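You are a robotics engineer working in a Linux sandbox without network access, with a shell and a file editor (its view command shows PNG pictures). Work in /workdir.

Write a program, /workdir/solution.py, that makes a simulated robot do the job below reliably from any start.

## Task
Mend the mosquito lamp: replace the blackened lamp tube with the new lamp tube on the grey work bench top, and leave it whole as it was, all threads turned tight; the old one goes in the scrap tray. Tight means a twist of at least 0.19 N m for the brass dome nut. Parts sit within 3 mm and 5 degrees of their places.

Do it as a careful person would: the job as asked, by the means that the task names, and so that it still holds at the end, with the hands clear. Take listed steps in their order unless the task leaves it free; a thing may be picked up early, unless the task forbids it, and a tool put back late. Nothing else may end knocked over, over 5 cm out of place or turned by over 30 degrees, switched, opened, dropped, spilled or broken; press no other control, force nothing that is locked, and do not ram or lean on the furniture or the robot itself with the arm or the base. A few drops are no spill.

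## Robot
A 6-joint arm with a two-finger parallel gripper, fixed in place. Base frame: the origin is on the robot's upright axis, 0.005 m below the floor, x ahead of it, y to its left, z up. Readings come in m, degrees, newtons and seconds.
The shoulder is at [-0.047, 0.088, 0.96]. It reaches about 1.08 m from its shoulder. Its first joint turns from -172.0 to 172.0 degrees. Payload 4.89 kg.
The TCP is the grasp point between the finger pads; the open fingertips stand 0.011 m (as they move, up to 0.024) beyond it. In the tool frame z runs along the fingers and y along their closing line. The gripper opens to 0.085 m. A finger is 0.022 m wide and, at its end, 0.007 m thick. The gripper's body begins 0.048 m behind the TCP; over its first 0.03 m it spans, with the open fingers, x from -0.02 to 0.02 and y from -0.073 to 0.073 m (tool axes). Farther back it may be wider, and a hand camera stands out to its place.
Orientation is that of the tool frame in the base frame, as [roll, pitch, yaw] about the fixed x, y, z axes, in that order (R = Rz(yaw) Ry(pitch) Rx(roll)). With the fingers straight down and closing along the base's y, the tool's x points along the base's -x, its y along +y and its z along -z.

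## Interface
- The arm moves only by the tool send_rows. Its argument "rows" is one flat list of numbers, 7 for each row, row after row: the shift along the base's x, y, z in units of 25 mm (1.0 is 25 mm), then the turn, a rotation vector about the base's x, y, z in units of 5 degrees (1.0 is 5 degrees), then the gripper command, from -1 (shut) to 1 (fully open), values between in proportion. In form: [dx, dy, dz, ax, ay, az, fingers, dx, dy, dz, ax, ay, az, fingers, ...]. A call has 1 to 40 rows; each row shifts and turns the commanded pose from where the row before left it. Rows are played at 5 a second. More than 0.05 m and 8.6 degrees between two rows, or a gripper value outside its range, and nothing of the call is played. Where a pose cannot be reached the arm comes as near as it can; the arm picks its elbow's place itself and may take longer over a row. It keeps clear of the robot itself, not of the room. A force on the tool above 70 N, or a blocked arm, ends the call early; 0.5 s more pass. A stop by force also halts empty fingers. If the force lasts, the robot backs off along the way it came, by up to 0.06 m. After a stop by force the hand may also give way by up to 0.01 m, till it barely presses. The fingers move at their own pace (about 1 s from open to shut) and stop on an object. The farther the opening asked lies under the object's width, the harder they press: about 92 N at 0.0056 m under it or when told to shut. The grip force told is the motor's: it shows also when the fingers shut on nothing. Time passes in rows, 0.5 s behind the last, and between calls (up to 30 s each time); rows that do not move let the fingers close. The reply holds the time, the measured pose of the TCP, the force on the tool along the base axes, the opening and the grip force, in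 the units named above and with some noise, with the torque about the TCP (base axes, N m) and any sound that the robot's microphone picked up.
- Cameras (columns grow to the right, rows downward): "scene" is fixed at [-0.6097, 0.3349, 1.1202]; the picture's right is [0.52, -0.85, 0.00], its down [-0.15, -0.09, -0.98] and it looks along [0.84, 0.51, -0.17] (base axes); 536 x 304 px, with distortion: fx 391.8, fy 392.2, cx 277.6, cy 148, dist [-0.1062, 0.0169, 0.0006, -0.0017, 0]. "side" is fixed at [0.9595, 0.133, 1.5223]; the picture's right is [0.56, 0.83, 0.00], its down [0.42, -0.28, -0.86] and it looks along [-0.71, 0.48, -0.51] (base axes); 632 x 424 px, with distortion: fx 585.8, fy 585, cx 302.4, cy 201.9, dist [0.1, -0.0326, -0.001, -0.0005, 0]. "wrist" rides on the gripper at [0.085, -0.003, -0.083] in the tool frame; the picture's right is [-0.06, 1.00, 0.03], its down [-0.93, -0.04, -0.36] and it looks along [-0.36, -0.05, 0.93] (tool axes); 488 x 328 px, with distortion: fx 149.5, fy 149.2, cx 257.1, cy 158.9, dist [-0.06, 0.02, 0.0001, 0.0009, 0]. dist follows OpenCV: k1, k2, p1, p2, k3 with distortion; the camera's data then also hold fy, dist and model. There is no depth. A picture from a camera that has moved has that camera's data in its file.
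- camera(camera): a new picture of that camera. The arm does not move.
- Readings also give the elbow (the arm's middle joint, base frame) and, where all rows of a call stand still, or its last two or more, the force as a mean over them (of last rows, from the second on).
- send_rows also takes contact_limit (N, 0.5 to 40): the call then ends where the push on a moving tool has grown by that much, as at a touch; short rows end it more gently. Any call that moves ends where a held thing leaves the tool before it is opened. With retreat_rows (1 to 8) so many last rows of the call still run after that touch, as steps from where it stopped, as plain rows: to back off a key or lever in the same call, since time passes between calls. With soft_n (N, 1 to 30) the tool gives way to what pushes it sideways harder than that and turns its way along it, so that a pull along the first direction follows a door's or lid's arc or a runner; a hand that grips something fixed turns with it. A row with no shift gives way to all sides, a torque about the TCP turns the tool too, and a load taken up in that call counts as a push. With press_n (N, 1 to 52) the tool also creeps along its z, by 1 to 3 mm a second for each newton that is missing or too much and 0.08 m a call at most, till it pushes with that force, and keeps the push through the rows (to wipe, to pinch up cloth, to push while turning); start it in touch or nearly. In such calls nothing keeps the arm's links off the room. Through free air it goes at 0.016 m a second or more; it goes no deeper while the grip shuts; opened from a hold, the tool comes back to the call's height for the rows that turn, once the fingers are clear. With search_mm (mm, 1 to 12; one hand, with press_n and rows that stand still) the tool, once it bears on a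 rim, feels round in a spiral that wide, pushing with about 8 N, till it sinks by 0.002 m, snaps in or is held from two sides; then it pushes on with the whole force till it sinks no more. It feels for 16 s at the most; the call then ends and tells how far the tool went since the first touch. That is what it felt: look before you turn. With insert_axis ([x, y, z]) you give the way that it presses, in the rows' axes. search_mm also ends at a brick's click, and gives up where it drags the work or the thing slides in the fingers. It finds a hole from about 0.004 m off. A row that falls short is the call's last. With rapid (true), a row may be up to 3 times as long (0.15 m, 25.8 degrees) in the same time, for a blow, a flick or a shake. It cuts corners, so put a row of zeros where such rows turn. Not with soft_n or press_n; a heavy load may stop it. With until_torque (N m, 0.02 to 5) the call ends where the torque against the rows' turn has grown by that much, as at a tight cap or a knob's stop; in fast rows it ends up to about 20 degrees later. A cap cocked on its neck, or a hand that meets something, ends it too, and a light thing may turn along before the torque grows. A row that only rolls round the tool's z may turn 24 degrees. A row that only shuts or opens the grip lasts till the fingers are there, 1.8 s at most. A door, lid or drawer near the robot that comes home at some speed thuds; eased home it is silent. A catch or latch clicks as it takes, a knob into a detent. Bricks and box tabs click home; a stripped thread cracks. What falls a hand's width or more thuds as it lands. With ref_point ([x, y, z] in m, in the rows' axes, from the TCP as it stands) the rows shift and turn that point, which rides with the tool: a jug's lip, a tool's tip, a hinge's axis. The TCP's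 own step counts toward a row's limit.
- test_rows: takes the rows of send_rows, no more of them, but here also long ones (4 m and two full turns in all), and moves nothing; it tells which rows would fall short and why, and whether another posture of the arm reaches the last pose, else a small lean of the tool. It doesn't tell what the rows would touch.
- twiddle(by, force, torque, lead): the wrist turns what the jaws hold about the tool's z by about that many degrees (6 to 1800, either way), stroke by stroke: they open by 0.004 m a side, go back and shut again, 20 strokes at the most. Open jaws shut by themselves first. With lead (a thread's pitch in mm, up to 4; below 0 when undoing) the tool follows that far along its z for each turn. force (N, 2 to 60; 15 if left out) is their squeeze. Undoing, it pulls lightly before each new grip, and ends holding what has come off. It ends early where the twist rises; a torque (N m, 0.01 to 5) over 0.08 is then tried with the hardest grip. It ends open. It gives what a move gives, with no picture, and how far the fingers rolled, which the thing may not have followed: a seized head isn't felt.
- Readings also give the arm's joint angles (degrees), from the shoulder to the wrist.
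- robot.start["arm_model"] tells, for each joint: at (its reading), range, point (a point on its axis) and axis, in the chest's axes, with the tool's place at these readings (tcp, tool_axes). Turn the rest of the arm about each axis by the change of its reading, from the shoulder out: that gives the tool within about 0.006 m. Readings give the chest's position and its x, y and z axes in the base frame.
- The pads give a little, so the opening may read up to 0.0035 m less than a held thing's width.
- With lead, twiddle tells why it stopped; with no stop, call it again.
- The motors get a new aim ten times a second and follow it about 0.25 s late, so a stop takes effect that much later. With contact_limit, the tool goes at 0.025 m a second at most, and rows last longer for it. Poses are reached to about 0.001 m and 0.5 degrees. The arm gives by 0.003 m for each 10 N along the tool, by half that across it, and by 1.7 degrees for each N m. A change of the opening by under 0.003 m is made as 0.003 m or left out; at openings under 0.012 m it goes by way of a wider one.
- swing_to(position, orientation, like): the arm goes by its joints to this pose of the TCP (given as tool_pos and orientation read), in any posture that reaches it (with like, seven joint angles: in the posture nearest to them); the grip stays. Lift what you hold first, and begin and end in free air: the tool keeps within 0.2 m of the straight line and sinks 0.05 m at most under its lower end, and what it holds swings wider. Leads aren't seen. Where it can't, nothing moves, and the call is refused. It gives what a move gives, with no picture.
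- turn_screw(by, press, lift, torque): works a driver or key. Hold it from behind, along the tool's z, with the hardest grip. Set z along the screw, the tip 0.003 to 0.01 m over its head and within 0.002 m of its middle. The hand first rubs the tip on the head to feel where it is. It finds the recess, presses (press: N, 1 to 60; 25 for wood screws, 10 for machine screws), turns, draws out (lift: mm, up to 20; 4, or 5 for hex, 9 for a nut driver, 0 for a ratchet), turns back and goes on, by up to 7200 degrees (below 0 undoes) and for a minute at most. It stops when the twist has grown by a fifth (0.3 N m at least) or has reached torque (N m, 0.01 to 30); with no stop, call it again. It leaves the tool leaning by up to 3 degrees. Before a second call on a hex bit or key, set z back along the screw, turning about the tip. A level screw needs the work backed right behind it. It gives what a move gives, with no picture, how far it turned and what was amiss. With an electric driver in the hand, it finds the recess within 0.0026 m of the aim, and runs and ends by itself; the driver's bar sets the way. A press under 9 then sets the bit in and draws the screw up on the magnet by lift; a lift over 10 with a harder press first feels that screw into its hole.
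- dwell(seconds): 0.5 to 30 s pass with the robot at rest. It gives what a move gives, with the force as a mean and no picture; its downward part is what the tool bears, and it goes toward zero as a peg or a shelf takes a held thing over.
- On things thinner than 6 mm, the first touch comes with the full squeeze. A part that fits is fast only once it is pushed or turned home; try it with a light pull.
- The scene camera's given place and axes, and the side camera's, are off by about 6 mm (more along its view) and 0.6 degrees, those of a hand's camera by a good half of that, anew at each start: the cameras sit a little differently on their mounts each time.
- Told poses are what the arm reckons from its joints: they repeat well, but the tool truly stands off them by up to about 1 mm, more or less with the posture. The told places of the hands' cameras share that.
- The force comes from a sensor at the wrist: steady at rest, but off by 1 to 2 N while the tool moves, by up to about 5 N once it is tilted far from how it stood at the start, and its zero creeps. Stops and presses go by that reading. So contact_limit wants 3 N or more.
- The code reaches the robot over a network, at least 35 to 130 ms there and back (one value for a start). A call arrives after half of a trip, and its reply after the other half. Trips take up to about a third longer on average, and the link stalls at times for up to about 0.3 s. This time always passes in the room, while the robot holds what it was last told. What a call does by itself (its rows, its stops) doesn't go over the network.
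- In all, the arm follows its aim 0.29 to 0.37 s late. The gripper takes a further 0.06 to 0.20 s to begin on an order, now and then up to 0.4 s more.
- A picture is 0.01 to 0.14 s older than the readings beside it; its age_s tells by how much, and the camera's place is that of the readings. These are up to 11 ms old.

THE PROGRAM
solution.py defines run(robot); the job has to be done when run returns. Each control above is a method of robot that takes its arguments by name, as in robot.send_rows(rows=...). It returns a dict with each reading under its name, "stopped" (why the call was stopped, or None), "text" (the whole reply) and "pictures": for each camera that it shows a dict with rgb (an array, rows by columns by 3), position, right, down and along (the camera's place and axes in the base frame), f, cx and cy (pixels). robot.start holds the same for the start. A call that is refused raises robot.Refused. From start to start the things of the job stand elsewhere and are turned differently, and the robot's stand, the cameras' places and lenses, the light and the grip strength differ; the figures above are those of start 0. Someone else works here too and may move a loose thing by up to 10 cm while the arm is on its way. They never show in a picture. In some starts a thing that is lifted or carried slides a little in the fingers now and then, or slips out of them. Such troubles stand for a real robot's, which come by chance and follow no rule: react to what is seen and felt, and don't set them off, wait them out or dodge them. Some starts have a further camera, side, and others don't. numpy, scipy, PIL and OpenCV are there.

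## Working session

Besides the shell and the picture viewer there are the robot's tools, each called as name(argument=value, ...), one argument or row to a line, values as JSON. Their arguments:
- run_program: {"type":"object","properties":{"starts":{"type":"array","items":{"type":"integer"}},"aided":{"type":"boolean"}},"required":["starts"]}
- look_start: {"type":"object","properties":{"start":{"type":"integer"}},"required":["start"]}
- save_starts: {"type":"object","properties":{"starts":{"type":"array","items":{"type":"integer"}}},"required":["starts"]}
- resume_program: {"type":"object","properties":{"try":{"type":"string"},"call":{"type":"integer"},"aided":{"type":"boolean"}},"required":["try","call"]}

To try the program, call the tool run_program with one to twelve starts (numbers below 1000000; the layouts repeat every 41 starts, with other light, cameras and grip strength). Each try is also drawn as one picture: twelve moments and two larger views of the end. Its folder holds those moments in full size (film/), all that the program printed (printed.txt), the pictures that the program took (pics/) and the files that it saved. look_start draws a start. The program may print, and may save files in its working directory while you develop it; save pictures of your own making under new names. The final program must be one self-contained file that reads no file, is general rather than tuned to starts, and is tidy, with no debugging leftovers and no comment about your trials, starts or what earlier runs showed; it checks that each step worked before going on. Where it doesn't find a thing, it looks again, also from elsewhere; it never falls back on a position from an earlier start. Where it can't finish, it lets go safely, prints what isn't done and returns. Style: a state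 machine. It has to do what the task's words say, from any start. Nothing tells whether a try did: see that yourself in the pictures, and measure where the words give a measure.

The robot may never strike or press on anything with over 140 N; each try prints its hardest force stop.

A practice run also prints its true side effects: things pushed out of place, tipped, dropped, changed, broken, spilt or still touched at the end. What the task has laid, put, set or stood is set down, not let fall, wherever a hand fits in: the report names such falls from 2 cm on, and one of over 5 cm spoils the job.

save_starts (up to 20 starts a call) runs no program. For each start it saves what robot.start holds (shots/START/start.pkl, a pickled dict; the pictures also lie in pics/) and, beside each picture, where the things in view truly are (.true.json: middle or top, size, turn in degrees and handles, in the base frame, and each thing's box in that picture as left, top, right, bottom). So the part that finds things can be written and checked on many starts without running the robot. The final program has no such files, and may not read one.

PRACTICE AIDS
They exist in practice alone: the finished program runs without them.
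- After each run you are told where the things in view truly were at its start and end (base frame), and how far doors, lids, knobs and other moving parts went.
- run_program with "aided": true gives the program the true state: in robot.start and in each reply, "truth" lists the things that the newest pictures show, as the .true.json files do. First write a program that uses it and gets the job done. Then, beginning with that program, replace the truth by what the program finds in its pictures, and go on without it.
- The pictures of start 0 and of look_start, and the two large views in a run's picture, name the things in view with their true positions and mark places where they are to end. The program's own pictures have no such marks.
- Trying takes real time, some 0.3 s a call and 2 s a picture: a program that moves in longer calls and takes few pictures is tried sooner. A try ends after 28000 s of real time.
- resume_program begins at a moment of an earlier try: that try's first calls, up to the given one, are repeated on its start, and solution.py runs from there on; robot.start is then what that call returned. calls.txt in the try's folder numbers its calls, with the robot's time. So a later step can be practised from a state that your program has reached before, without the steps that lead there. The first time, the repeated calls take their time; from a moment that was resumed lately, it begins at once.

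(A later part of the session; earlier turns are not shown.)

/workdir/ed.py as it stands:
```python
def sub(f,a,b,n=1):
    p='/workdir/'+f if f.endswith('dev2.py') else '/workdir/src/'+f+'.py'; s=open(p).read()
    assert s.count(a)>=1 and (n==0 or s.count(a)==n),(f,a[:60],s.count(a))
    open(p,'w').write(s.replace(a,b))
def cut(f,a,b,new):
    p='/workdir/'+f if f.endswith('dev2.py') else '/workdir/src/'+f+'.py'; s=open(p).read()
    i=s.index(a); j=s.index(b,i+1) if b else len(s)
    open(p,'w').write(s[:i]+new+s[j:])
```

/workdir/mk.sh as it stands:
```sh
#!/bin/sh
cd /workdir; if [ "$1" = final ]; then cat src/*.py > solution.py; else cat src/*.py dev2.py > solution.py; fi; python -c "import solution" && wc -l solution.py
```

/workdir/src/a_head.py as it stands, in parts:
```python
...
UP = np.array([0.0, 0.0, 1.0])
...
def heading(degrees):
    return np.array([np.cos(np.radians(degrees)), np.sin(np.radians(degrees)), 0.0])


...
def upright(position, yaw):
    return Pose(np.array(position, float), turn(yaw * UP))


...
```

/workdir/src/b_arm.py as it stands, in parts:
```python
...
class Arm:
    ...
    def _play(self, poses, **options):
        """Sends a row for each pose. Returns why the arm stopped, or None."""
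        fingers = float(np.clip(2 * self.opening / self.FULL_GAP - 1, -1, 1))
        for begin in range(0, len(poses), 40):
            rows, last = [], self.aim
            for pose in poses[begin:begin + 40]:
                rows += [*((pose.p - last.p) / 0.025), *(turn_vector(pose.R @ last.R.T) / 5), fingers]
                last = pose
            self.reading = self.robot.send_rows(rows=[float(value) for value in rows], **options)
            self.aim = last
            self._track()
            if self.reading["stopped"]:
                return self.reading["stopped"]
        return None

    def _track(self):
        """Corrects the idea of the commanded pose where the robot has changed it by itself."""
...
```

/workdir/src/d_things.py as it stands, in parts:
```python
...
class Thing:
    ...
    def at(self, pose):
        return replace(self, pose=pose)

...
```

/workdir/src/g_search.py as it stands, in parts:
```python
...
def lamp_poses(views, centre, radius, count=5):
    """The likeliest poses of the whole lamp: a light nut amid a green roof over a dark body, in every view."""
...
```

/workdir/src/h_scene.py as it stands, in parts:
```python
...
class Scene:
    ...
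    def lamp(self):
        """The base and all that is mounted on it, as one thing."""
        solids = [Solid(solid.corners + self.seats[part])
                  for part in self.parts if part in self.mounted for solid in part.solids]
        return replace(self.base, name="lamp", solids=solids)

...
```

```bash
cd /workdir && cat src/f_fit.py src/g_search.py
```

```text
# ---------------------------------------------------------------- fitting outlines to pictures

def hidden(points, view, things):
    """Which of the points a view can't show because of the things."""
    eye = view.camera.p
    points = points + 0.003 * unit(eye - points)
    return np.any([np.zeros(len(points), bool)] + [thing.hides(eye, points, 0.001) for thing in things], axis=0)


class Edges:
    """A thing's edges that a view should show, each matched to the picture's nearest clear edge."""

    def __init__(self, thing, view, others, search):
        eye = view.camera.p
        points, steps, weight = map(np.concatenate, zip(*(solid.edges(thing.to_own(eye)) for solid in thing.solids)))
        world = thing.to_world(points)
        pixels = view.pixels(world)
        keep = view.shows(pixels) & ~thing.hides(eye, world, -0.0002) & ~hidden(world, view, others)
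        self.view, self.points, pixels = view, points[keep], pixels[keep]
        along = view.pixels(thing.to_world(self.points + steps[keep])) - pixels
        self.length = weight[keep] * np.minimum(np.linalg.norm(along, axis=1), 6)
        along = unit(along)
        self.normal = along[:, ::-1] * (1, -1)

        offsets = np.arange(-search - 1.5, search + 1.6, 0.5)
        line = pixels[:, None] + offsets[:, None] * self.normal[:, None]
        profile = np.mean([sample(view.rgb, line + k * along[:, None]) for k in (-1, 0, 1)], axis=0)
        slope = (profile[:, 2:] - profile[:, :-2]) / (profile.mean(axis=1, keepdims=True) + 60)
        shade = slope.mean(axis=2, keepdims=True)
        strength = np.sqrt(shade[..., 0] ** 2 + 3 * np.sum((slope - shade) ** 2, axis=2))
        strength = ndimage.convolve1d(strength, [0.25, 0.5, 0.25], axis=1, mode="nearest")
        before, here, after = strength[:, :-2], strength[:, 1:-1], strength[:, 2:]
        shift = offsets[2:-2] + 0.25 * (after - before) / np.maximum(2 * here - before - after, 1e-6)
        clarity = (here > before) * (here >= after) * here ** 2 / (here ** 2 + 0.04 ** 2)
        best = np.arange(len(pixels)), np.argmax(clarity * here ** 0.3 * np.exp(-(shift / search) ** 2), axis=1)
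        self.shift, self.clarity = np.clip(shift[best], -search, search), clarity[best]
        self.target = np.sum(pixels * self.normal, axis=1) + self.shift

    def misses(self, thing):
        return self.target - np.sum(self.view.pixels(thing.to_world(self.points)) * self.normal, axis=1)


def agreement(thing, views, others=()):
    """The share of a thing's edges that the pictures bear out."""
    found = [Edges(thing, view, others, 2.0) for view in views]
    borne = sum(np.sum(e.length * e.clarity * np.exp(-(e.shift / 1.2) ** 2)) for e in found)
    return float(borne / (20 + sum(e.length.sum() for e in found)))


def likeness(thing, views, others=()):
    """The share of a thing's face in the pictures that has its colour."""
    inner = thing.to_world(np.vstack([0.25 * solid.middle + 0.75 * solid.points for solid in thing.solids]))
    values = []
    for view in views:
        pixels = view.pixels(inner)
        shown = view.shows(pixels) & ~hidden(inner, view, others)
        values += list(sample(view.colour(thing.colour), pixels)[shown])
    return float(np.sum(values) / (len(values) + 5))


def leeway(shift=0.01, lift=0.0, tilt=0.0, yaw=20.0, size=0.0, stretch=0.0):
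    """How far each of a thing's nine figures may be off before a fit."""
    return np.array([shift, shift, lift, tilt, tilt, yaw, size, stretch, stretch])


def fit(thing, views, doubt, others=(), searches=(6, 4, 3, 2, 2), frame=None, calibrate=False):
    """A copy of the thing, moved along and about a frame's axes onto its edges in the pictures.

    With calibrate, the camera's mount is corrected at the same time."""
    calibration, frame = views[0].calibration, frame or upright(thing.middle, 0)
    doubt = np.concatenate([doubt, np.repeat([0.004, 0.5], 3) * calibrate])
    state = np.concatenate([np.zeros(9), calibration.mount])
    free = np.flatnonzero(doubt)

    def place(values):
        calibration.mount = values[9:].copy()
        return replace(thing, pose=thing.pose.turned(frame.R @ values[3:6], frame.p).shifted(frame.R @ values[:3]),
                       size=thing.size * (1 + values[6] + np.array([values[7], values[8], 0.0])))

    def misses(values, found):
        placed = place(values)
        return np.concatenate([edges.misses(placed) for edges in found])

    for search in searches:
        found = [Edges(place(state), view, others, search) for view in views]
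        trust = np.concatenate([edges.length * edges.clarity for edges in found]) / search ** 2
        miss = misses(state, found)
        slopes = np.column_stack([(miss - misses(state + 0.01 * np.diag(doubt)[k], found)) / 0.01 for k in free])
        step = np.zeros(len(free))
        for softness in (1.0, 0.6, 0.4, 0.3):
            weight = trust / (1 + ((miss - slopes @ step) / (softness * search)) ** 2) ** 2
            step = np.linalg.solve(slopes.T * weight @ slopes + np.eye(len(free)),
                                   slopes.T * weight @ miss - state[free] / doubt[free])
        state[free] += step * doubt[free]
    return place(state)


CREDIBLE = 0.42


def credit(thing, views, others=()):
    """How well the pictures bear a thing out by its edges and its colour, from 0 to 1."""
    return agreement(thing, views, others) * min(1.0, 0.5 + 2 * likeness(thing, views, others))


def best_fit(starts, views, doubt, others=(), searches=(6, 4, 3, 2, 2)):
    """The most credible fit from several starts and from places beside it, with its credit."""
    score, found = 0.0, None
    for _ in range(4):
        fits = [fit(start, views, doubt, others, searches) for start in starts]
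        scores = [credit(fitted, views, others) for fitted in fits]
        if max(scores, default=0) < score + 0.01:
            break
        score, found = max(scores), fits[np.argmax(scores)]
        hop = 0.2 * span(np.ptp(found.corners, axis=0)) / np.sqrt(2)
        start = starts[np.argmax(scores)]
        starts = [start.at(found.pose.shifted(hop * heading(found.pose.yaw + angle)).at_height(start.pose.p[2]))
                  for angle in (0, 90, 180, 270)]
    return score, found


# ---------------------------------------------------------------- searching the bench

def lattice(centre, radius, height, step):
    """A block of points that stands on a spot, as an array of shape (nx, ny, nz, 3)."""
    across = np.arange(-round(radius / step), round(radius / step) + 1) * step
    return centre + np.stack(np.meshgrid(across, across, np.arange(0, height + step / 2, step), indexing="ij"), axis=-1)


def peaks(scores, apart):
    """The cells where a map of scores is highest within its neighbourhood, the best first."""
    cells = np.argwhere((scores == ndimage.maximum_filter(scores, apart)) & (scores > 0.05))
    return sorted(map(tuple, cells), key=lambda cell: -scores[cell])


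def resting(thing, spot, yaw, roll=(0, 0, 0)):
    """A copy of the thing that rests on a spot, upright or rolled onto another side."""
    rolled = replace(thing, pose=Pose(np.zeros(3), turn(yaw * UP) @ turn(roll)))
    return replace(thing, pose=rolled.pose.shifted(spot - flat(rolled.middle) - rolled.corners[:, 2].min() * UP))


def guesses(thing, views, centre, radius, rolls=((0, 0, 0),), others=(), count=4):
    """The likeliest places of a thing near a spot on the bench, judged by its colour in all views."""
    corners = np.vstack([resting(thing, np.zeros(3), 0, roll).corners for roll in rolls])
    extent, height = np.hypot(*corners.T[:2]).max() + 0.02, corners[:, 2].max()
    step = 0.008 if extent > 0.075 else 0.004
    points = lattice(centre, radius + extent, height, step)
    votes, voters = np.zeros(points.shape[:3], np.float32), np.full(points.shape[:3], 0.5, np.float32)
    for view in views:
        pixels = view.pixels(points)
        shown = view.shows(pixels)
        votes += shown * sample(view.colour(thing.colour), pixels)
        voters += shown
    votes = (votes / voters) ** 2
    for other in others:
        likely = votes > 0.05
        votes[likely] *= other.distance(points[likely]) > 0.004

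    offsets = lattice(np.zeros(3), extent, height, step)
    rim, width = len(offsets) // 2, len(points) - len(offsets) + 1

    def mean_vote(chosen):
        cells = np.random.default_rng(0).permutation(np.argwhere(chosen.reshape(offsets.shape[:3])))[:150]
        return sum(votes[i:i + width, j:j + width, k] for i, j, k in cells) / len(cells)

    ways = [(yaw, roll) for roll in rolls for yaw in range(0, 360 if any(roll) else 180, 15)]
    scores = []
    for way in ways:
        distance = resting(thing, np.zeros(3), *way).distance(offsets.reshape(-1, 3))
        scores.append(mean_vote(distance < step / 4) - mean_vote((distance > 0.007) & (distance < 0.018)))
    best, way = np.max(scores, axis=0), np.argmax(scores, axis=0)
    return [resting(thing, points[i + rim, j + rim, 0], *ways[way[i, j]]) for i, j in peaks(best, 7)[:count]]


def lamp_poses(views, centre, radius, count=5):
    """The likeliest poses of the whole lamp: a light nut amid a green roof over a dark body, in every view."""
    spots, patch = (lattice(middle, half, 0, 0.005)[:, :, 0] for middle, half in ((centre, radius), (0 * UP, 0.07)))

    def share(plan, yaw, x, half):
        inside = np.all(abs(patch @ turn(yaw * UP) - (x, 0, 0))[..., :2] < half, axis=2)
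        return np.maximum(cv2.filter2D(plan, -1, inside / inside.sum()), 0)

    yaws, scores = range(0, 180, 15), 0
    for view in views:
        dark = view.colour("black or green")
        body, roof, nut = (sample(0.6 + (image - 0.6) * view.clear, view.pixels(spots + z * UP))
                           for image, z in ((dark, BASE_TOP), (view.colour("green"), ROOF_SEAT + PLATE[1]),
                                            (1 - dark, NUT_SEAT + NUT_HEIGHT / 2)))
        shares = [[share(body, yaw, 0, (0.055, 0.035)), share(nut, yaw, 0, 0.008),
                   share(roof, yaw, 0.036, (0.012, 0.018)), share(roof, yaw, -0.036, (0.012, 0.018))] for yaw in yaws]
        scores = scores + np.log((np.array(shares) + 0.2) / 0.8).sum(axis=1)
    return [upright(spots[cell], yaws[np.argmax(scores[:, cell[0], cell[1]])])
            for cell in peaks(np.exp(scores.max(axis=0)), 9)[:count]]


def convex_cover(mask):
    cover = np.zeros(mask.shape, np.uint8)
    cv2.fillConvexPoly(cover, cv2.convexHull(np.argwhere(mask)[:, ::-1].astype(np.int32)), 1)
    return cover > 0


def level_distance(spots, points):
    return cKDTree(points[:, :2]).query(spots[..., :2])[0]


class Bench:
    """The room on the bench: a place is free where a view has looked through it at the bare top."""

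    STEP = 0.008

    def __init__(self, views, centre, known):
        points = lattice(centre, 0.52, 0.264, self.STEP)
        spots = points[:, :, 0]
        masks, votes, voters = [], np.zeros(spots.shape[:2]), np.zeros(spots.shape[:2])
        for view in views:
            pixels = view.pixels(spots)
            masks.append(view.bare())
            votes += sample(masks[-1], pixels)
            voters += view.shows(pixels) & ~hidden(spots.reshape(-1, 3), view, known).reshape(votes.shape)
        labels, _ = ndimage.label(ndimage.binary_opening((votes > 1.5) & (votes > 0.45 * voters), np.ones((3, 3))))
        bare = np.isin(labels, labels[level_distance(spots, centre[None]) < 0.14]) & (labels > 0)
        if not bare.any():
            raise Trouble("the bench top is not to be seen")

        free, near_bare = np.zeros(points.shape[:3], np.float32), ndimage.binary_dilation(bare).astype(np.float32)
        for view, mask in zip(views, masks):
            eye = view.camera.p
            ends = eye + (points - eye) * (eye[2] - centre[2]) / np.maximum(eye[2] - points[..., 2:], 0.001)
            free += sample(mask, view.pixels(points)) * sample(np.pad(near_bare, 1), self._cells(ends, spots) + 1)
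        taken = np.logical_and.accumulate(free < 0.7, axis=2)

        outward = unit(flat(centre))
        behind = sample(np.pad(near_bare, 1), self._cells(spots - 0.25 * outward, spots) + 1) > 0.5
        unknown = level_distance(spots, np.vstack([thing.outline for thing in known])) > 0.02
        unknown = ~ndimage.binary_fill_holes(~unknown)
        taken &= (convex_cover(bare | behind) & ~self._rim(bare, behind) & unknown)[..., None]
        self.clutter = points[taken & ~ndimage.binary_erosion(taken)]
        self.spots = spots[bare]
        self.margins = ndimage.distance_transform_edt(np.pad(bare, 1))[1:-1, 1:-1][bare] * self.STEP

    def _cells(self, points, spots):
        return (points - spots[0, 0])[..., 1::-1] / self.STEP

    @staticmethod
    def _rim(bare, behind):
        return ~ndimage.binary_erosion(convex_cover(bare | behind), iterations=3)


def sootiness(view, base, socket):
    """By how much (as a logarithm) the glass of the tube in a socket is darker low down than in its middle."""
    def brightness(low, high):
        spots = [socket + (0, y, z) for y in either(0.0065) for z in np.linspace(low, high, 6)]
        return np.log(np.median(sample(view.rgb, view.pixels(base.to_world(spots)))) + 15)
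    return brightness(0.052, 0.066) - brightness(0.026, 0.038)
```

```bash
cd /workdir && cat src/h_scene.py
```

```text
# ---------------------------------------------------------------- keeping track of the things

BENCH_HEIGHT = 0.74     # where the search for the bench top begins
HEADROOM = 0.195        # over the bench top, clear of the whole lamp
OVERVIEW = 0.32         # over the bench top, clear of the leaflet


class Scene:
    """Where the things are, and the looking that keeps this up to date."""

    def __init__(self, arm):
        self.arm = arm
        self.calibration = Calibration()
        self.base = Thing("lamp base", BASE, "green")
        self.cage = Thing("cage", CAGE, "black or green")
        self.roof = Thing("roof", ROOF, "green")
        self.nut = Thing("dome nut", NUT, "brass")
        self.new_tube = Thing("new tube", TUBE, "violet")
        self.old_tube = Thing("blackened tube", TUBE, "black or violet")
        self.sound_tube = Thing("sound tube", TUBE, "violet")
        self.tray = Thing("scrap tray", TRAY, "red")
        self.parts = [self.base, self.cage, self.roof, self.nut, self.new_tube, self.old_tube, self.sound_tube]
        self.seats = {self.base: 0 * UP, self.cage: BASE_TOP * UP, self.roof: ROOF_SEAT * UP, self.nut: NUT_SEAT * UP}
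        self.mounted = set(self.seats)
        self.level = BENCH_HEIGHT
        self.bench = None

    @property
    def scale(self):
        return self.base.size[0]

    @property
    def lamp(self):
        """The base and all that is mounted on it, as one thing."""
        solids = [Solid(solid.corners + self.seats[part])
                  for part in self.parts if part in self.mounted for solid in part.solids]
        return replace(self.base, name="lamp", solids=solids)

    def seat(self, part):
        return Pose(self.base.to_world(self.seats[part]), self.base.pose.R)

    def place_lamp(self, pose, size=None):
        self.base.pose = pose
        for part in self.parts:
            part.size = part.size if size is None else size
        for part in self.mounted:
            part.pose = self.seat(part)

    def others(self, *but):
        return [thing for thing in self.parts + [self.tray] if thing.pose is not None and thing not in but]

    def under(self, position):
        return flat(position) + self.level * UP

    def look(self):
        picture = self.arm.robot.camera(camera="wrist")["pictures"]["wrist"]
        return View(picture, self.arm.pose, self.arm.gap, self.calibration)

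    def look_from(self, spot, height, turned=0.0, back=0.0):
        """A view with the empty hand over a spot, or some way back from it toward the camera's side."""
        arm = self.arm
        yaw = arm.facing_out(spot) + turned
        pose = arm.reach.pulled_in(downward(self.under(spot) + height * UP + back * heading(yaw), yaw))
        top = max(pose.p[2], arm.aim.p[2])
        arm.opening = arm.FULL_GAP
        if arm.move(arm.aim.at_height(top), pose.at_height(top), pose, rest=2):
            raise Trouble("the arm was stopped on its way to a look")
        return self.look()

    def close_views(self, spot, turns=(-50, 50), back=0.0):
        turns = sorted(turns, reverse=self.arm.reach.posture(self.arm.pose)[1] < 0)
        return [self.look_from(spot, HEADROOM + 0.012, turned, back) for turned in turns]

    def wide_views(self, spot, spread):
        out = unit(flat(spot - self.arm.reach.shoulder))
        steps = ((-0.6, 0), (-0.5, 1), (0.6, 1), (0.7, 0), (0.6, -1), (-0.5, -1))
        return [self.look_from(spot + spread * (ahead * out + aside * np.cross(UP, out)), OVERVIEW)
                for ahead, aside in steps]

    def subject(self, thing):
        """A thing as it is looked for, and the things that may hide it; the base is sought with all that is on it."""
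        return (self.lamp, self.others(*self.mounted)) if thing is self.base else (thing, self.others(thing))

    def likeliest_lamp(self, views, spot):
        lamp = replace(self.lamp, size=np.ones(3))
        starts = [lamp.at(pose) for pose in lamp_poses(views, spot, 0.6)]
        return best_fit(starts, views, leeway(lift=0.015, size=0.03), searches=(10, 8, 6, 4, 3, 2))[1]

    def recognise(self, thing, views, spot, radius):
        """The thing as the views show it within a radius of a spot, or None."""
        shape, others = self.subject(thing)
        starts = guesses(shape, views, self.under(spot), radius, others=others, count=3)
        if thing.pose is not None:
            starts.append(shape)
        if thing.solids is TUBE:
            starts = [start.at(start.pose.turned(yaw * UP, start.middle)) for start in starts for yaw in (0, 60, 120)]
        if thing in self.seats and thing is not self.base:
            starts.append(shape.at(self.seat(thing)))
        doubt = leeway(stretch=0.08 * (thing is self.tray), yaw=20.0 * (thing is not self.nut))
        score, found = best_fit(starts, views, doubt, others)
        return found if score > CREDIBLE else None

    def adopt(self, thing, found):
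        """Takes over a sighting. The things look the same when turned half round, so the nearer way round is kept."""
        pose = found.pose
        if thing.pose is not None and pose.R[:, 0] @ thing.pose.R[:, 0] < 0:
            pose = pose @ upright(0 * UP, 180)
        if thing is self.base:
            self.place_lamp(pose)
            return
        thing.pose, thing.size = pose, found.size
        self.mounted.discard(thing)
        if thing in self.seats and np.linalg.norm(pose.p - self.seat(thing).p) < 0.004:
            self.mounted.add(thing)

    def locate(self, thing):
        """Looks at a thing from close by; if it isn't where it was, searches ever more widely for it."""
        spot, spreads = thing.middle, [0.1, 0.22]
        for _ in range(5):
            found = self.recognise(thing, self.close_views(spot), spot, 0.13)
            if found and span(found.middle - spot) < 0.03:
                self.adopt(thing, found)
                return
            while not found and spreads:
                spread = spreads.pop(0)
                found = self.recognise(thing, self.wide_views(spot, spread), spot, 1.8 * spread)
            if not found:
                break
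            self.adopt(thing, found)
            spot = thing.middle
        raise Trouble(f"the {thing.name} is not to be found")

    def confirm(self, thing, view, within=0.003):
        """Checks in a view that a thing is where it is believed to be, and gives its pose as seen there."""
        shape, others = self.subject(thing)
        doubt = leeway(shift=0.005, yaw=10.0 * (thing is not self.nut))
        found = fit(shape, [view], doubt / 3, others, searches=(3, 2, 2))
        score, rival = best_fit([found], [view], doubt, others)
        if score > credit(found, [view], others) + 0.08:
            found = rival
        if span(found.middle - shape.middle) > within or credit(found, [view], others) < 0.8 * CREDIBLE:
            raise Trouble(f"the {shape.name} is not where it was")
        return found.pose

    def clearance(self, pose, opening, *but):
        """The least distance from the hand at a pose to the things around it."""
        hand = Thing("hand", gripper(round(opening, 3)) + WRIST_AND_CAMERA, pose=pose)
        points = np.vstack([self.bench.clutter] + [thing.outline for thing in self.others(*but)])
        points = points[np.linalg.norm(points - pose.apply(-0.1 * UP), axis=1) < 0.22]
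        return hand.distance(points).min(initial=1.0) if hand.corners[:, 2].min() > self.level else -1.0

    def comfort(self, pose, opening, *but):
        """A mark for a hand pose: room around the hand counts most, then a wrist in mid range."""
        return min(self.clearance(pose, opening, *but), 0.03) - 0.00005 * abs(self.arm.reach.posture(pose)[1])

    def free_spots(self, thing):
        """Places on the bench to stand a thing on with a mark for each, the best first."""
        spots, shoulder = self.bench.spots, self.arm.reach.shoulder
        corners = thing.at(upright(0 * UP, 0)).corners
        margin = np.minimum(self.bench.margins, level_distance(spots, np.vstack([t.outline for t in self.others(thing)])))
        for other in self.others(thing):
            margin[other.distance(spots + 0.008 * UP) < 0] = 0
        margin -= np.hypot(*corners.T[:2]).max()
        marks = np.minimum(margin, 0.04) - 0.1 * level_distance(spots, self.base.pose.p[None])
        marks -= 0.3 * np.maximum(abs(level_distance(spots, shoulder[None]) - 0.69) - 0.15, 0)
        marks -= 0.3 * np.maximum(0.08 + corners[:, 2].max() - level_distance(spots, self.tray.pose.p[None]), 0)
        marks[margin < 0.008] = -np.inf
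        chosen = []
        while len(chosen) < 10 and np.isfinite(marks.max()):
            chosen.append((marks.max(), spots[np.argmax(marks)]))
            marks[level_distance(spots, chosen[-1][1][None]) < 0.03] = -np.inf
        return chosen
```

```bash
cd /workdir && cat src/i_hand.py
```

```text
# ---------------------------------------------------------------- handling

SQUEEZE = 0.004         # how far the opening is set under a held thing's width
LEEWAY = 0.016          # how far the opening is set over the width of a thing to be taken
PAD_MIDDLE = 0.009      # from the fingertips to the middle of the grip
FEELING = {"step": 0.001, "contact_limit": 3}
WARY = {"step": 0.005, "contact_limit": 6}


class Probing:
    """Chooses where to try a seat next, as (x, y, yaw) off its believed place, given where it was missed."""

    def __init__(self, play):
        self.play = np.array(play)
        spread = np.repeat([[0.0007, 0.0007, 1.2], [0.0018, 0.0018, 3.0]], (600, 200), axis=0)
        self.places = np.random.default_rng(0).normal(0, spread)
        self.odds = np.ones(len(self.places))

    def fits(self, tries):
        return np.all(abs(tries[..., None, :] - self.places) < self.play, axis=-1)

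    def missed(self, place):
        self.odds[self.fits(place)] *= 0.15

    def next(self):
        fits = self.fits(self.places)
        near = fits[np.argmax(fits @ self.odds)]
        return np.average(self.places[near], axis=0, weights=self.odds[near]) * (self.odds.min() < 1)


def best(options, complaint):
    """The choice with the highest mark among (mark, choice) pairs."""
    if not options:
        raise Trouble(complaint)
    return max(options, key=lambda option: option[0])[1]


def grip_pose(thing, grip, yaw, pitch=0.0):
    pads = downward(thing.to_world((grip.tips + PAD_MIDDLE) * UP), thing.pose.yaw + yaw, pitch)
    return pads.shifted((PAD_MIDDLE - fingertip(grip.width)) * pads.R[:, 2])


class Hand:
    """Takes things, carries them and puts them down."""

    def __init__(self, arm, scene):
        self.arm, self.scene = arm, scene
        self.held = None
        self.hold = None

    def tool_for(self, pose):
        """The tool pose that puts the held thing at a pose."""
        return pose @ self.hold.inverse()

    def _holding(self, thing, pose):
        self.held, self.hold = thing, self.arm.pose.inverse() @ pose
        self.arm.pivot = self.hold.p
        thing.pose = pose

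    def check_grip(self):
        if self.held:
            self.held.pose = self.arm.pose @ self.hold
            if self.arm.squeeze < 3:
                raise Trouble(f"the {self.held.name} slipped out")

    def move(self, *goals, **options):
        """A move that is to meet nothing."""
        stopped = self.arm.move(*goals, **options)
        self.check_grip()
        if stopped:
            raise Trouble("the hand met something on its way")

    def touch(self, depth):
        """Feels downward. Returns whether something was met."""
        stopped = self.arm.nudge(-depth * UP, **FEELING)
        self.check_grip()
        return bool(stopped)

    def raised(self, pose, height=HEADROOM):
        """The pose, raised till the fingers and what they hold are at least so high over the bench."""
        low = pose.apply(fingertip(self.arm.opening) * UP)[2]
        if self.held:
            low = min(low, self.held.at(pose @ self.hold).corners[:, 2].min())
        return pose.shifted(max(0.0, self.scene.level + height - low) * UP)

    def go_over(self, pose):
        self.move(self.raised(self.arm.aim), self.raised(pose), step=0.02 if self.held else 0.03, rest=2)

    def grips(self, thing, grip, pitches=(0,), goals=()):
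        """Marked tool poses for taking a thing such that, if goals are given, it can be put at one of them."""
        allows = self.arm.reach.allows
        poses = [(pitch, grip_pose(thing, grip, yaw, pitch)) for yaw in grip.yaws for pitch in pitches]
        return [(self.scene.comfort(pose, grip.width + LEEWAY, thing) - 0.0003 * abs(pitch), (grip, pose))
                for pitch, pose in poses
                if allows(pose) and (not goals or any(allows(goal @ thing.pose.inverse() @ pose) for goal in goals))]

    def close_on(self, thing, width):
        """Shuts the fingers on a thing, which thereby comes to lie midway between them."""
        self.arm.fingers(width - SQUEEZE)
        if self.arm.squeeze < 6 or abs(self.arm.gap - width) > 0.003:
            raise Trouble(f"the fingers did not find the {thing.name}")
        across = unit(flat(self.arm.pose.R[:, 1]))
        pads = self.arm.pose.apply((fingertip(width) - PAD_MIDDLE) * UP)
        return thing.pose.shifted(across * (across @ (pads - thing.pose.p)))

    def take(self, thing, grips):
        arm, scene = self.arm, self.scene
        grip, pose = best(grips, f"the {thing.name} is out of reach")
        width = grip.width * scene.scale
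        arm.opening = width + LEEWAY
        self.go_over(pose)
        self.move(self.raised(pose, thing.corners[:, 2].max() - scene.level + 0.02), rest=1, **WARY)
        view = scene.look()
        if thing in scene.mounted:
            scene.confirm(scene.base, view)
        else:
            seen = scene.confirm(thing, view, within=0.007)
            pose, thing.pose = seen @ thing.pose.inverse() @ pose, seen
            self.move(pose.at_height(arm.aim.p[2]))
        self.move(pose, step=0.002, contact_limit=4)
        arm.settle(pose)
        pose = self.close_on(thing, width)
        if thing.solids is not TUBE:
            arm.fingers(width - 2 * SQUEEZE)
        if not self.lift(thing, pose, pull=8):
            raise Trouble(f"the {thing.name} does not come free")

    def lift(self, thing, pose, pull):
        """Lifts the gripped thing unless that takes more than a given pull. Returns whether it came free."""
        arm, start = self.arm, self.arm.aim
        hold = arm.pose.inverse() @ pose
        if (arm.nudge(0.008 * UP, step=0.001, contact_limit=pull) or arm.force[2] < -pull
                or arm.nudge(0.027 * UP, step=0.003, contact_limit=pull)):
            arm.move(start, step=0.002)
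            return False
        self.scene.mounted.discard(thing)
        self._holding(thing, arm.pose @ hold)
        self.check_grip()
        return True

    def study(self):
        """Looks at the held thing, and takes it into account if it has slid in the fingers."""
        view, thing = self.scene.look(), self.held
        others = self.scene.others(thing)
        pads = self.arm.pose @ upright((fingertip(self.arm.gap) - PAD_MIDDLE) * UP, 0)
        spin = 25.0 * (thing.solids is TUBE)
        steady = fit(thing, [view], np.array([0.001, 0, 0.001, 0, 0.2, spin, 0, 0, 0]), others, (3, 2, 2, 2), pads)
        doubt = np.array([0.0015, 0.0003, 0.006, 0.5, 8.0, spin, 0, 0, 0])
        fits = [fit(thing.at(thing.pose.shifted(-sag * UP)), [view], doubt, others, (8, 6, 4, 3, 2, 2), pads)
                for sag in np.arange(0, 0.04, 0.006)]
        slid = max(fits, key=lambda found: agreement(found, [view], others))
        if (np.linalg.norm(slid.pose.p - thing.pose.p) > 0.004
                and agreement(slid, [view], others) > agreement(steady, [view], others) + 0.1):
            self._holding(thing, slid.pose)
        else:
            self._holding(thing, thing.pose @ upright(0 * UP, (thing.pose.inverse() @ steady.pose).yaw))
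        return view

    def let_go(self):
        """Opens the fingers and draws the hand up."""
        arm = self.arm
        self.held, arm.pivot = None, np.zeros(3)
        if arm.force[2] > 2:
            arm.nudge(arm.GIVE[2] * (arm.force[2] - 1) * UP)
        arm.fingers(arm.gap + LEEWAY)
        back = arm.aim.shifted(-0.035 * arm.aim.R[:, 2])
        arm.move(back, self.raised(back), step=0.015, rest=2)

    def put_down_anyhow(self):
        """Lowers what is held till something bears it, and lets go."""
        if self.held and self.arm.squeeze > 3:
            self.arm.nudge(-(self.arm.pose.p[2] - self.scene.level) * UP, step=0.002, contact_limit=3)
        self.let_go()

    def set_down(self):
        """Stands the held thing on a free place of the bench."""
        arm, scene, thing = self.arm, self.scene, self.held
        options = []
        for mark, spot in scene.free_spots(thing):
            for yaw in range(0, 360, 30):
                tool = self.tool_for(upright(spot, yaw))
                if arm.reach.allows(tool) and arm.reach.allows(downward(spot + 0.14 * UP, tool.yaw)):
                    options.append((mark + scene.comfort(tool, arm.gap + LEEWAY, thing), upright(spot, yaw)))
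        goal = best(options, f"there is no room for the {thing.name}")
        self.go_over(self.tool_for(goal))
        self.study()
        self.move(self.tool_for(goal).shifted(0.02 * UP), **WARY)
        if not self.touch(0.035):
            raise Trouble(f"the {thing.name} did not come to rest on the bench")
        thing.pose = upright(scene.under(thing.pose.p), thing.pose.yaw)
        self.let_go()
        thing.pose = scene.confirm(thing, scene.look(), within=0.006)

    def mount(self, goals, seating):
        """Lowers the held part into its seat, feeling round for it where the part doesn't go in."""
        arm, scene, part = self.arm, self.scene, self.held
        goal = best([(mark, goal) for mark, goal in goals if arm.reach.allows(self.tool_for(goal))],
                    f"the seat of the {part.name} is out of reach")
        self.go_over(self.tool_for(goal))
        scene.confirm(scene.base, self.study())
        self.move(self.tool_for(goal).shifted((seating.depth + 0.015) * UP), rest=1, **WARY)
        probing, hover = Probing(seating.play), seating.depth + 0.003
        for attempt in range(16):
            if attempt % 3 == 0:
                self.study()
            x, y, yaw = probing.next()
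            arm.settle(self.tool_for(goal @ upright((x, y, hover), yaw)))
            met = self.touch(hover + 0.008)
            miss = goal.inverse() @ part.pose
            if met and miss.p[2] < seating.home:
                break
            probing.missed(np.array([*miss.p[:2], miss.yaw]))
            self.move(arm.aim.shifted(max(0.003, hover - miss.p[2]) * UP), step=0.005)
        else:
            raise Trouble(f"the {part.name} did not go into its seat")
        part.pose = goal
        scene.mounted.add(part)
        self.let_go()
        scene.confirm(part, scene.look())

    def laying_path(self, along, side):
        """Tool poses that tip the held tube over its foot into the tray while it swivels between the pads."""
        tray, scale = self.scene.tray, self.scene.scale
        floor = tray.pose.p + TRAY_FLOOR * UP
        pads = (fingertip(self.arm.gap) - PAD_MIDDLE) * UP
        lever, half = self.hold.inverse().apply(pads)[2], TUBE_LENGTH * scale / 2
        path = []
        for tilt in np.arange(25.0, 91.0, 2.5):
            edge = floor + np.interp(tilt, (25, 50, 72), (0.015 - half, 0.018 - half, -half)) * along
            axis = np.sin(np.radians(tilt)) * along + np.cos(np.radians(tilt)) * UP
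            spot = edge + lever * axis + FOOT_HALF[0] * np.cross(axis, np.cross(UP, along))
            pose = downward(spot, bearing(side * along), -side * np.interp(tilt, (25, 70), (25, 0)))
            if spot[2] > floor[2] + PAD_MIDDLE + 0.003:
                path.append(pose.shifted(-pose.R @ pads))
        return path

    def lay_in_tray(self):
        arm, scene, tube = self.arm, self.scene, self.held
        pads = (fingertip(arm.gap) - PAD_MIDDLE) * UP
        options = []
        for along in (scene.tray.pose.R[:, 0], -scene.tray.pose.R[:, 0]):
            for side in (1, -1):
                path = self.laying_path(along, side)
                slack, roll = np.transpose([arm.reach.posture(pose) for pose in path])
                if abs(roll).max() < arm.reach.roll_limit - 20:
                    room = min(scene.comfort(pose, arm.gap, tube, scene.tray) for pose in path[::4] + path[-1:])
                    options.append((room + min(slack.min() - 0.02, 0), (along, side)))
        along, side = best(options, "the scrap tray is out of reach")
        self.go_over(self.laying_path(along, side)[0])
        scene.confirm(scene.tray, self.study(), within=0.004)
        path = self.laying_path(along, side)
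        self.move(path[0].shifted(0.015 * UP), **WARY)
        if not self.touch(0.03) or arm.pose.p[2] > path[0].p[2] + 0.012:
            raise Trouble("the blackened tube did not reach the floor of the tray")
        self.hold = self.hold.shifted((arm.pose.p[2] - path[0].p[2]) / -path[0].R[2, 2] * UP)
        arm.pivot = pads
        arm.move(*self.laying_path(along, side), contact_limit=20)
        tube.pose = resting(tube, scene.tray.pose.p + TRAY_FLOOR * UP, bearing(along), (0, 90, 0)).pose
        self.let_go()
```

```bash
cd /workdir && cat src/j_job.py; cat dev2.py
```

```text
# ---------------------------------------------------------------- the nut

STROKE = 270.0          # degrees that the wrist turns the nut in one go
SNUG = 0.1              # N m
TIGHT = 0.3             # N m, well over the 0.19 N m asked for


class Wrench:
    """Turns the nut on its rod. Every grip on it also tells where the lamp's axis is."""

    def __init__(self, arm, scene, hand):
        self.arm, self.scene, self.hand = arm, scene, hand

    @property
    def rise(self):
        return self.scene.seats[self.scene.nut][2] - NUT_SEAT

    def set_rise(self, rise):
        self.scene.seats[self.scene.nut] = (NUT_SEAT + np.clip(rise, 0, THREAD)) * UP
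        self.scene.place_lamp(self.scene.base.pose)

    def pose(self, turned):
        """The tool pose at the nut, with the fingertips well clear of the roof."""
        scene = self.scene
        tips = scene.base.to_world(NUT_SEAT * UP) + max(0.0065, self.rise + NUT_GRIP.tips) * UP
        return downward(tips + fingertip(NUT_WIDTH) * UP, self.arm.facing_out(tips) + turned)

    def approach(self, turned):
        self.arm.opening = NUT_WIDTH + LEEWAY
        self.hand.go_over(self.pose(turned))
        self.scene.confirm(self.scene.base, self.scene.look())
        self.hand.move(self.pose(turned), step=0.002, contact_limit=4)

    def grip(self, turned):
        arm = self.arm
        if arm.opening < NUT_WIDTH:
            arm.fingers(NUT_WIDTH + LEEWAY)
        self.hand.move(Pose(self.pose(turned).p, arm.aim.R), step=0.005)
        swing = turned + arm.reach.posture(arm.aim)[1]
        if abs(swing) > 10:
            arm.roll(swing, 23)
        arm.settle(self.pose(turned))
        self.hand.close_on(self.scene.nut, NUT_WIDTH * self.scene.scale)
        self.feel_axis()

    def feel_axis(self):
        across, base = unit(flat(self.arm.pose.R[:, 1])), self.scene.base.pose
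        self.scene.place_lamp(base.shifted(across * (across @ (self.arm.pose.p - base.p))))

    def bear_down(self, newtons):
        self.hand.move(self.arm.aim.shifted((self.arm.force[2] - newtons) * self.arm.GIVE[2] * UP), step=0.002, rest=2)

    def centre(self):
        self.approach(45)
        self.grip(45)
        self.grip(-45)

    def undo(self):
        """Unscrews the nut and lifts it off."""
        arm, scene = self.arm, self.scene
        self.centre()
        arm.fingers(0.0)
        self.bear_down(15)
        arm.roll(30, 4)
        self.bear_down(0)
        for _ in range(14):
            self.grip(-STROKE / 2)
            self.bear_down(2)
            arm.roll(STROKE, 15)
            self.feel_axis()
            self.set_rise(self.rise + LEAD * STROKE / 360)
            if self.rise > 0.75 * THREAD and self.comes_off():
                return
        raise Trouble("the nut does not come off")

    def comes_off(self):
        self.arm.wait()
        self.bear_down(0)
        if not self.hand.lift(self.scene.nut, self.scene.nut.pose, pull=4):
            return False
        self.set_rise(THREAD)
        return True

    def run_down(self):
        """Turns the nut on till it is snug."""
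        arm = self.arm
        self.centre()
        for _ in range(12):
            self.grip(STROKE / 2)
            self.bear_down(8)
            stopped = arm.roll(-STROKE, 8, until_torque=SNUG)
            self.feel_axis()
            self.set_rise(self.rise - LEAD * (STROKE / 2 + arm.reach.posture(arm.pose)[1]) / 360)
            if stopped:
                return
        raise Trouble("the nut does not come up against the roof")

    def tighten(self):
        """Turns the snug nut on in small steps. Returns the twist that it has borne."""
        arm = self.arm
        arm.fingers(NUT_WIDTH + LEEWAY)
        zero, twists = arm.twist, []
        self.grip(15)
        arm.fingers(0.0)
        lowest = self.pose(0).p[2] - 0.004
        while len(twists) < 14 and max(twists, default=0) < TIGHT:
            if arm.pose.p[2] > lowest:
                self.bear_down(20)
            arm.roll(-1.5, 2)
            first = arm.twist
            arm.wait()
            twists.append((first + arm.twist) / 2 - zero)
        return max(twists)


# ---------------------------------------------------------------- the job

class Repair:
    """The state machine. Each state does one step, checks it and returns the next state."""

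    TRIES = 6

    def __init__(self, robot):
        self.arm = Arm(robot)
        self.scene = Scene(self.arm)
        self.hand = Hand(self.arm, self.scene)
        self.wrench = Wrench(self.arm, self.scene, self.hand)
        self.views = []
        self.undone = ["blackened tube in the scrap tray", "new tube fitted", "lamp built up and nut tight"]

    def run(self):
        state, failures = self.find_lamp, Counter()
        while state:
            try:
                if failures["unmended"]:
                    self.recover()
                    failures["unmended"] = 0
                state = state()
            except (Trouble, self.arm.robot.Refused) as trouble:
                print(f"{state.__name__}: {trouble}")
                failures.update([state, "unmended"])
                if failures[state] >= self.TRIES:
                    state = self.give_up()
                elif state == self.measure_lamp:
                    state = self.find_lamp

    def recover(self):
        arm, scene, hand = self.arm, self.scene, self.hand
        arm.wait()
        thing = hand.held
        if thing and arm.squeeze > 3:
            hand.set_down()
        else:
            hand.let_go()
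            if thing:
                thing.pose = upright(scene.under(thing.pose.p), thing.pose.yaw)
                scene.locate(thing)
        if scene.bench:
            scene.locate(scene.base)

    def give_up(self):
        self.hand.put_down_anyhow()
        print("Not done: " + "; ".join(self.undone))

    def find_lamp(self):
        """Sweeps the camera over the bench, then circles the likeliest place till that stays the likeliest."""
        scene = self.scene
        ahead, views = bearing(self.arm.robot.start["tool_pos"]), []
        for bearings in ((-36, -12, 12, 36), (60, 85), (-60, -85)):
            views += [scene.look_from(0.65 * heading(ahead + aside), OVERVIEW + 0.06) for aside in bearings]
            middle = scene.under(0.76 * heading(ahead + np.mean(bearings)))
            scene.calibration.grey = bench_grey(views, lattice(middle, 0.55, 0, 0.01).reshape(-1, 3))
            lamp = scene.likeliest_lamp(views, middle)
            for _ in range(3 if lamp else 0):
                spot = scene.under(lamp.middle)
                self.views = scene.wide_views(spot, 0.2) + views
                lamp = scene.likeliest_lamp(self.views, spot) or lamp
                if span(lamp.middle - spot) < 0.1 and credit(lamp, self.views) > 0.8 * CREDIBLE:
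                    scene.level = lamp.pose.p[2]
                    scene.place_lamp(lamp.pose, lamp.size)
                    return self.measure_lamp
        raise Trouble("the lamp is not to be found")

    def measure_lamp(self):
        """Views from all sides give the lamp's place and size and the camera's mount; a touch gives the height."""
        arm, scene, hand = self.arm, self.scene, self.hand
        close = scene.close_views(scene.base.pose.p, (-135, -45, 45, 135))
        views = self.views[:6] + close
        lamp = fit(scene.lamp, views, leeway(lift=0.01, size=0.04), searches=(8, 6, 4, 3, 2, 2), calibrate=True)
        if min(credit(lamp, [view]) for view in close) < 0.7 * CREDIBLE:
            scene.calibration.mount = np.zeros(6)
            raise Trouble("the lamp is not where it was seen")
        scene.level = lamp.pose.p[2]
        scene.place_lamp(lamp.pose, lamp.size + 0.006)

        arm.opening = 0.045
        plate = scene.roof.to_world(PLATE[1] * UP) + fingertip(arm.opening) * UP
        facing = arm.facing_out(plate)
        pose = downward(plate, facing + wrap(lamp.pose.yaw + 90 - facing, 180))
        hand.go_over(pose)
        scene.confirm(scene.base, scene.look())
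        hand.move(pose.shifted(0.012 * UP), **WARY)
        if not hand.touch(0.024):
            raise Trouble("the fingers did not find the lamp's roof")
        error = (arm.pose.p[2] - plate[2]) * UP
        hand.move(hand.raised(pose))
        scene.calibration.mount[:3] += views[0].told.R.T @ error
        scene.level += error[2]
        scene.place_lamp(lamp.pose.shifted(error))
        self.views += close
        return self.survey_bench

    def survey_bench(self):
        """Finds the new tube, the tray and the free room on the bench."""
        scene, centre = self.scene, self.scene.base.pose.p
        views, self.views = self.views or scene.wide_views(centre, 0.3) + scene.wide_views(centre, 0.12), []
        scene.calibration.grey = bench_grey(views, lattice(centre, 0.16, 0, 0.005).reshape(-1, 3))
        for thing in (scene.tray, scene.new_tube):
            found = guesses(thing, views, centre, 0.45, others=scene.others(thing), count=1)
            if not found:
                raise Trouble(f"the {thing.name} is not to be seen")
            thing.pose = found[0].pose
            scene.locate(thing)
        scene.bench = Bench(views, centre, scene.others())
        return self.remove_nut

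    def remove_nut(self):
        if self.scene.nut in self.scene.mounted:
            self.wrench.undo()
            self.hand.set_down()
        return self.remove_roof

    def remove(self, part, grip):
        if part in self.scene.mounted:
            self.hand.take(part, self.hand.grips(part, grip))
            self.hand.set_down()

    def remove_roof(self):
        self.remove(self.scene.roof, ROOF_GRIP)
        return self.remove_cage

    def remove_cage(self):
        self.remove(self.scene.cage, CAGE_GRIP)
        return self.tell_tubes_apart

    def tell_tubes_apart(self):
        """The blackened tube is the one whose glass is much darker just over the foot than higher up."""
        scene = self.scene
        sockets = [np.array([side * SOCKET_X, 0, BASE_TOP + 0.0005]) for side in (1, -1)]
        broadside = wrap(scene.base.pose.yaw + 90 - self.arm.facing_out(scene.base.pose.p), 180)
        views = []
        for turns, back in (((-20, 20), 0.07), ((-50, 0, 50), 0.12)):
            views += scene.close_views(scene.base.pose.p, broadside + np.array(turns), back)
            scene.confirm(scene.base, views[-1])
            soot = [np.mean([sootiness(view, scene.base, socket) for view in views]) for socket in sockets]
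            if abs(soot[0] - soot[1]) > 0.3:
                bad, good = sockets if soot[0] > soot[1] else sockets[::-1]
                scene.seats.update({scene.old_tube: bad, scene.sound_tube: good})
                scene.mounted |= {scene.old_tube, scene.sound_tube}
                scene.place_lamp(scene.base.pose)
                return self.scrap_old_tube
        raise Trouble("neither tube looks blackened")

    def scrap_old_tube(self):
        scene, hand, tube = self.scene, self.hand, self.scene.old_tube
        scene.locate(scene.tray)
        hand.take(tube, hand.grips(tube, TUBE_GRIP))
        hand.lay_in_tray()
        scene.seats[scene.new_tube] = scene.seats.pop(tube)
        return self.fit_new_tube

    def refit(self, part, grip, seating, yaws=(0,)):
        scene, hand = self.scene, self.hand
        goals = [scene.seat(part) @ upright(0 * UP, yaw) for yaw in yaws]
        hand.take(part, hand.grips(part, grip, goals=goals))
        away = unit(flat(goals[0].p - scene.base.pose.p))
        tools = [hand.tool_for(goal) for goal in goals]
        hand.mount([(200 * away @ tool.R[:, 0] - abs(self.arm.reach.posture(tool)[1]), goal)
                    for tool, goal in zip(tools, goals)], seating)

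    def fit_new_tube(self):
        scene, hand, tube = self.scene, self.hand, self.scene.new_tube
        scene.locate(tube)
        if tube not in scene.mounted and max((mark for mark, _ in hand.grips(tube, TUBE_GRIP)), default=-1) < -0.005:
            pitches = range(-35, 36, 5)
            hand.take(tube, hand.grips(tube, TUBE_GRIP, pitches) + hand.grips(tube, TUBE_PINCH, pitches))
            hand.set_down()
            scene.locate(tube)
        if tube not in scene.mounted:
            self.refit(tube, TUBE_GRIP, TUBE_SEATING, (0, 180))
        return self.fit_cage

    def fit_cage(self):
        self.scene.locate(self.scene.cage)
        if self.scene.cage not in self.scene.mounted:
            self.refit(self.scene.cage, CAGE_GRIP, CAGE_SEATING)
        return self.fit_roof

    def fit_roof(self):
        self.scene.locate(self.scene.roof)
        if self.scene.roof not in self.scene.mounted:
            self.refit(self.scene.roof, ROOF_GRIP, ROOF_SEATING)
        return self.fit_nut

    def fit_nut(self):
        self.scene.locate(self.scene.nut)
        if self.scene.nut not in self.scene.mounted:
            self.refit(self.scene.nut, NUT_GRIP, NUT_SEATING, range(0, 360, 30))
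        return self.tighten_nut

    def tighten_nut(self):
        self.wrench.run_down()
        twist = self.wrench.tighten()
        self.hand.let_go()
        if twist < 0.24:
            raise Trouble("the nut is not tight yet")
        return None


def run(robot):
    Repair(robot).run()


# ================================================================ DEV LOGGING
import pickle, traceback, time as _time
_NAMES={'lamp base':'mosquito lamp base','lamp':'mosquito lamp base','cage':'lamp cage','roof':'lamp roof','dome nut':'brass dome nut','new tube':'lamp tube','blackened tube':'blackened lamp tube','scrap tray':'scrap tray'}
_G={'log':[],'txt':[],'truth':[],'job':None}
def _say(*a):
    _G['txt'].append('%6.1f #%d '%(_G['job'].arm.reading['t'],_G['job'].arm.robot.n)+' '.join(str(x) for x in a))
def _f(v,k=1e3): return '['+' '.join('%.1f'%(x*k) for x in v)+']'
def _err(th):
    T=[t for t in _G['truth'] if t['name']==_NAMES.get(th.name) and 'centre' in t]
    if not T or th.pose is None: return ''
    m=_G['job'].scene.base.at(th.pose).middle if th.name=='lamp' else th.middle
    t=min(T,key=lambda t:np.linalg.norm(np.array(t['centre'])-m))
    return 'ERR%s yaw %.1f tilt %.1f/%s'%(_f(m-t['centre']),wrap(th.pose.yaw-t['yaw'],180) if th.name!='dome nut' else 0,th.pose.tilt,t['tilt'])
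class _Robot:
    def __init__(s,r): s.r=r; s.start=r.start; s.Refused=r.Refused; s.n=0
    def camera(s,**k):
        r=s.r.camera(**k); s.n+=1; J=_G['job']; _G['truth']=r.get('truth',[])
        S=J.scene
        _G['log'].append(dict(r,**{x:J.arm.reading[x] for x in ('tool_pos','orientation','finger_gap','t')},tag=_G.get('state'),mount=S.calibration.mount.copy(),grey=S.calibration.grey.copy(),level=S.level,held=J.hand.held and J.hand.held.name,
            belief={t.name:(t.pose.p,t.pose.R,t.size,t in S.mounted) for t in S.others()}))
        return r
    def send_rows(s,**k):
        r=s.r.send_rows(**k); s.n+=1
        snd=[l for l in r['text'].split('\n') if 'sound' in l.lower() or 'heard' in l.lower()]
        if r['stopped'] or snd or np.linalg.norm(r['contact_force'])>20: _say('      stop',(r['stopped'] or '')[:70],r['contact_force'],'z %.4f'%(r['tool_pos'][2]-_G['job'].scene.level),snd or '')
        return r
def _wrap(cls,name,after=None,before=None):
    f=getattr(cls,name) if cls else globals()[name]
    def g(*a,**k):
        if before: before(*a,**k)
        r=f(*a,**k)
        if after: after(r,*a,**k)
        return r
    g.__name__=name
    if cls: setattr(cls,name,g)
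    else: globals()[name]=g
for _n,_v in list(vars(Repair).items()):
    if callable(_v) and _v.__code__.co_argcount==1 and _n not in ('run',):
        _wrap(Repair,_n,before=lambda s,_n=_n:(_G.update(state=_n),_say('STATE',_n)))
_G['cr']=[]
_wrap(None,'agreement',lambda r,th,v,o=():_G['cr'].append([r,None,th]))
_wrap(None,'likeness',lambda r,*a:_G['cr'][-1].__setitem__(1,r))
def _crs(n=4):
    out=[]
    for a,l,t in sorted(_G['cr'],key=lambda c:-c[0]):
        if all(np.linalg.norm(t.middle-o[2].middle)>0.006 or abs(wrap(t.pose.yaw-o[2].pose.yaw,180))>15 for o in out): out.append((a,l,t))
    return ' '.join('%.2f/%.2f@%.0f'%(a,l or 0,1e3*np.linalg.norm(t.middle-out[0][2].middle)) for a,l,t in out[:n])
_clr=lambda *a,**k:_G['cr'].clear()
_wrap(Scene,'recognise',lambda r,s,th,v,*a,**k:_say('  recognise',th.name,'pic',len(_G['log'])-1,len(v),_crs(),_err(r) if r else 'NONE'),_clr)
_conf=Scene.confirm
def _confirm(s,th,*a,**k):
    _G['cr'].clear(); r=None
    try:
        r=_conf(s,th,*a,**k); return r
    finally: _say('  confirm',th.name,'pic',len(_G['log'])-1,'%.2f'%_G['cr'][-1][0],_crs(2),*(('d',_f((r.p-th.pose.p)[:2]),'%.1f'%wrap(r.yaw-th.pose.yaw),_err(th.at(r))) if r else ('FAILED',_err(th))))
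Scene.confirm=_confirm
def _b4(s,*a,**k): _G['cr'].clear(); _G['hold']=s.hold; _G['was']=replace(s.held)
_wrap(Hand,'study',lambda r,s,*a,**k:_say('  study',s.held.name,'pic',len(_G['log'])-1,' '.join('%.2f'%c[0] for c in _G['cr']),_err(_G['was']),'' if np.linalg.norm(s.hold.p-_G['hold'].p)<0.001 and np.linalg.norm(turn_vector(s.hold.R@_G['hold'].R.T))<3 else 'SLID %s %s -> %s'%(_f(s.hold.p-_G['hold'].p),_f(turn_vector(s.hold.R@_G['hold'].R.T),1),_err(s.held))),_b4)
_wrap(Hand,'close_on',lambda r,s,th,w,*a:th.name=='dome nut' and th in s.scene.mounted or _say('  close',th.name,'gap-w %.1f'%((s.arm.gap-w)*1e3),s.arm.squeeze,s.arm.force,'j6 %.0f'%s.arm.reach.posture(s.arm.pose)[1]))
_wrap(Hand,'touch',lambda r,s,*a:_say('    touch',r,s.held and ('bottom %.1f'%((s.held.pose.p[2]-s.scene.level)*1e3)+(' seat '+_f(s.scene.seat(s.held).inverse().apply(s.held.pose.p)) if s.held in s.scene.seats and span(s.held.pose.p-s.scene.base.pose.p)<0.04 else ''))))
_wrap(Wrench,'feel_axis',lambda r,s:_G['ax'].append('%.1f'%(span(s.scene.base.pose.p-_G['b'])*1e3)),lambda s:_G.update(b=s.scene.base.pose.p,ax=_G.get('ax',[])))
for _n in ('undo','run_down','tighten'): _wrap(Wrench,_n,lambda r,s,_n=_n:_say('  wrench',_n,r,'rise %.1f'%(s.rise*1e3),'axis',' '.join(_G.pop('ax',[])),s.arm.force,s.arm.squeeze,_err(s.scene.base)))
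_wrap(Arm,'roll',lambda r,s,d,*a,**k:abs(d)<2 and _G.setdefault('ax',[]).append('%.2f/%.0f/%.1f'%(s.twist,s.force[2],(s.pose.p[2]-_G['job'].wrench.pose(0).p[2])*1e3)))
_wrap(Wrench,'comes_off',lambda r,s:_say('    comes_off',r))
_wrap(None,'sootiness',lambda r,*a:_say('    soot %.2f'%r))
_wrap(Repair,'measure_lamp',lambda r,s:_say('  lamp',_err(s.scene.base),'scale %.3f'%s.scene.scale,_f(s.scene.calibration.mount[:3]),_f(s.scene.calibration.mount[3:],1)))
_wrap(Repair,'find_lamp',lambda r,s:_say('  found',_crs(),_err(s.scene.base)),_clr)
_print=print
def print(*a):
    _say('PRINT',*a); _print(*a)
def run(robot):
    J=_G['job']=Repair(_Robot(robot))
    try:
        J.run()
        J.scene.look(); J.arm.robot.camera(camera='scene')
        _say('END',[(t['name'][-6:],t['centre'],t['yaw'],t['tilt']) for t in _G['truth'] if t['name'] in _NAMES.values() and 'centre' in t])
    except BaseException:
        _say(traceback.format_exc()); _print(traceback.format_exc()[-600:])
    finally:
        open('dev.txt','w').write('\n'.join(_G['txt'])+'\n'); pickle.dump(_G['log'],open('log.pkl','wb'))
```

```bash
cd /workdir && python - <<'E'
from ed import *
sub('b_arm','''            self.aim = last
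            self._track()
            if self.reading["stopped"]:
                return self.reading["stopped"]
        return None
''','''            self.aim = last
            if self.reading["stopped"]:
                break
        self._track()
        return self.reading["stopped"]
''')
sub('h_scene','''starts = [lamp.at(pose) for pose in lamp_poses(views, spot, 0.6)]''','''starts = [lamp.at(pose @ upright(0 * UP, yaw)) for pose in lamp_poses(views, spot, 0.6) for yaw in (0, 90)]''')
sub('g_search','def lamp_poses(views, centre, radius, count=5):','def lamp_poses(views, centre, radius, count=3):')
sub('j_job','0.65 * heading(ahead + aside)','0.7 * heading(ahead + aside)')
E
./mk.sh
```

```text
1652 solution.py
```

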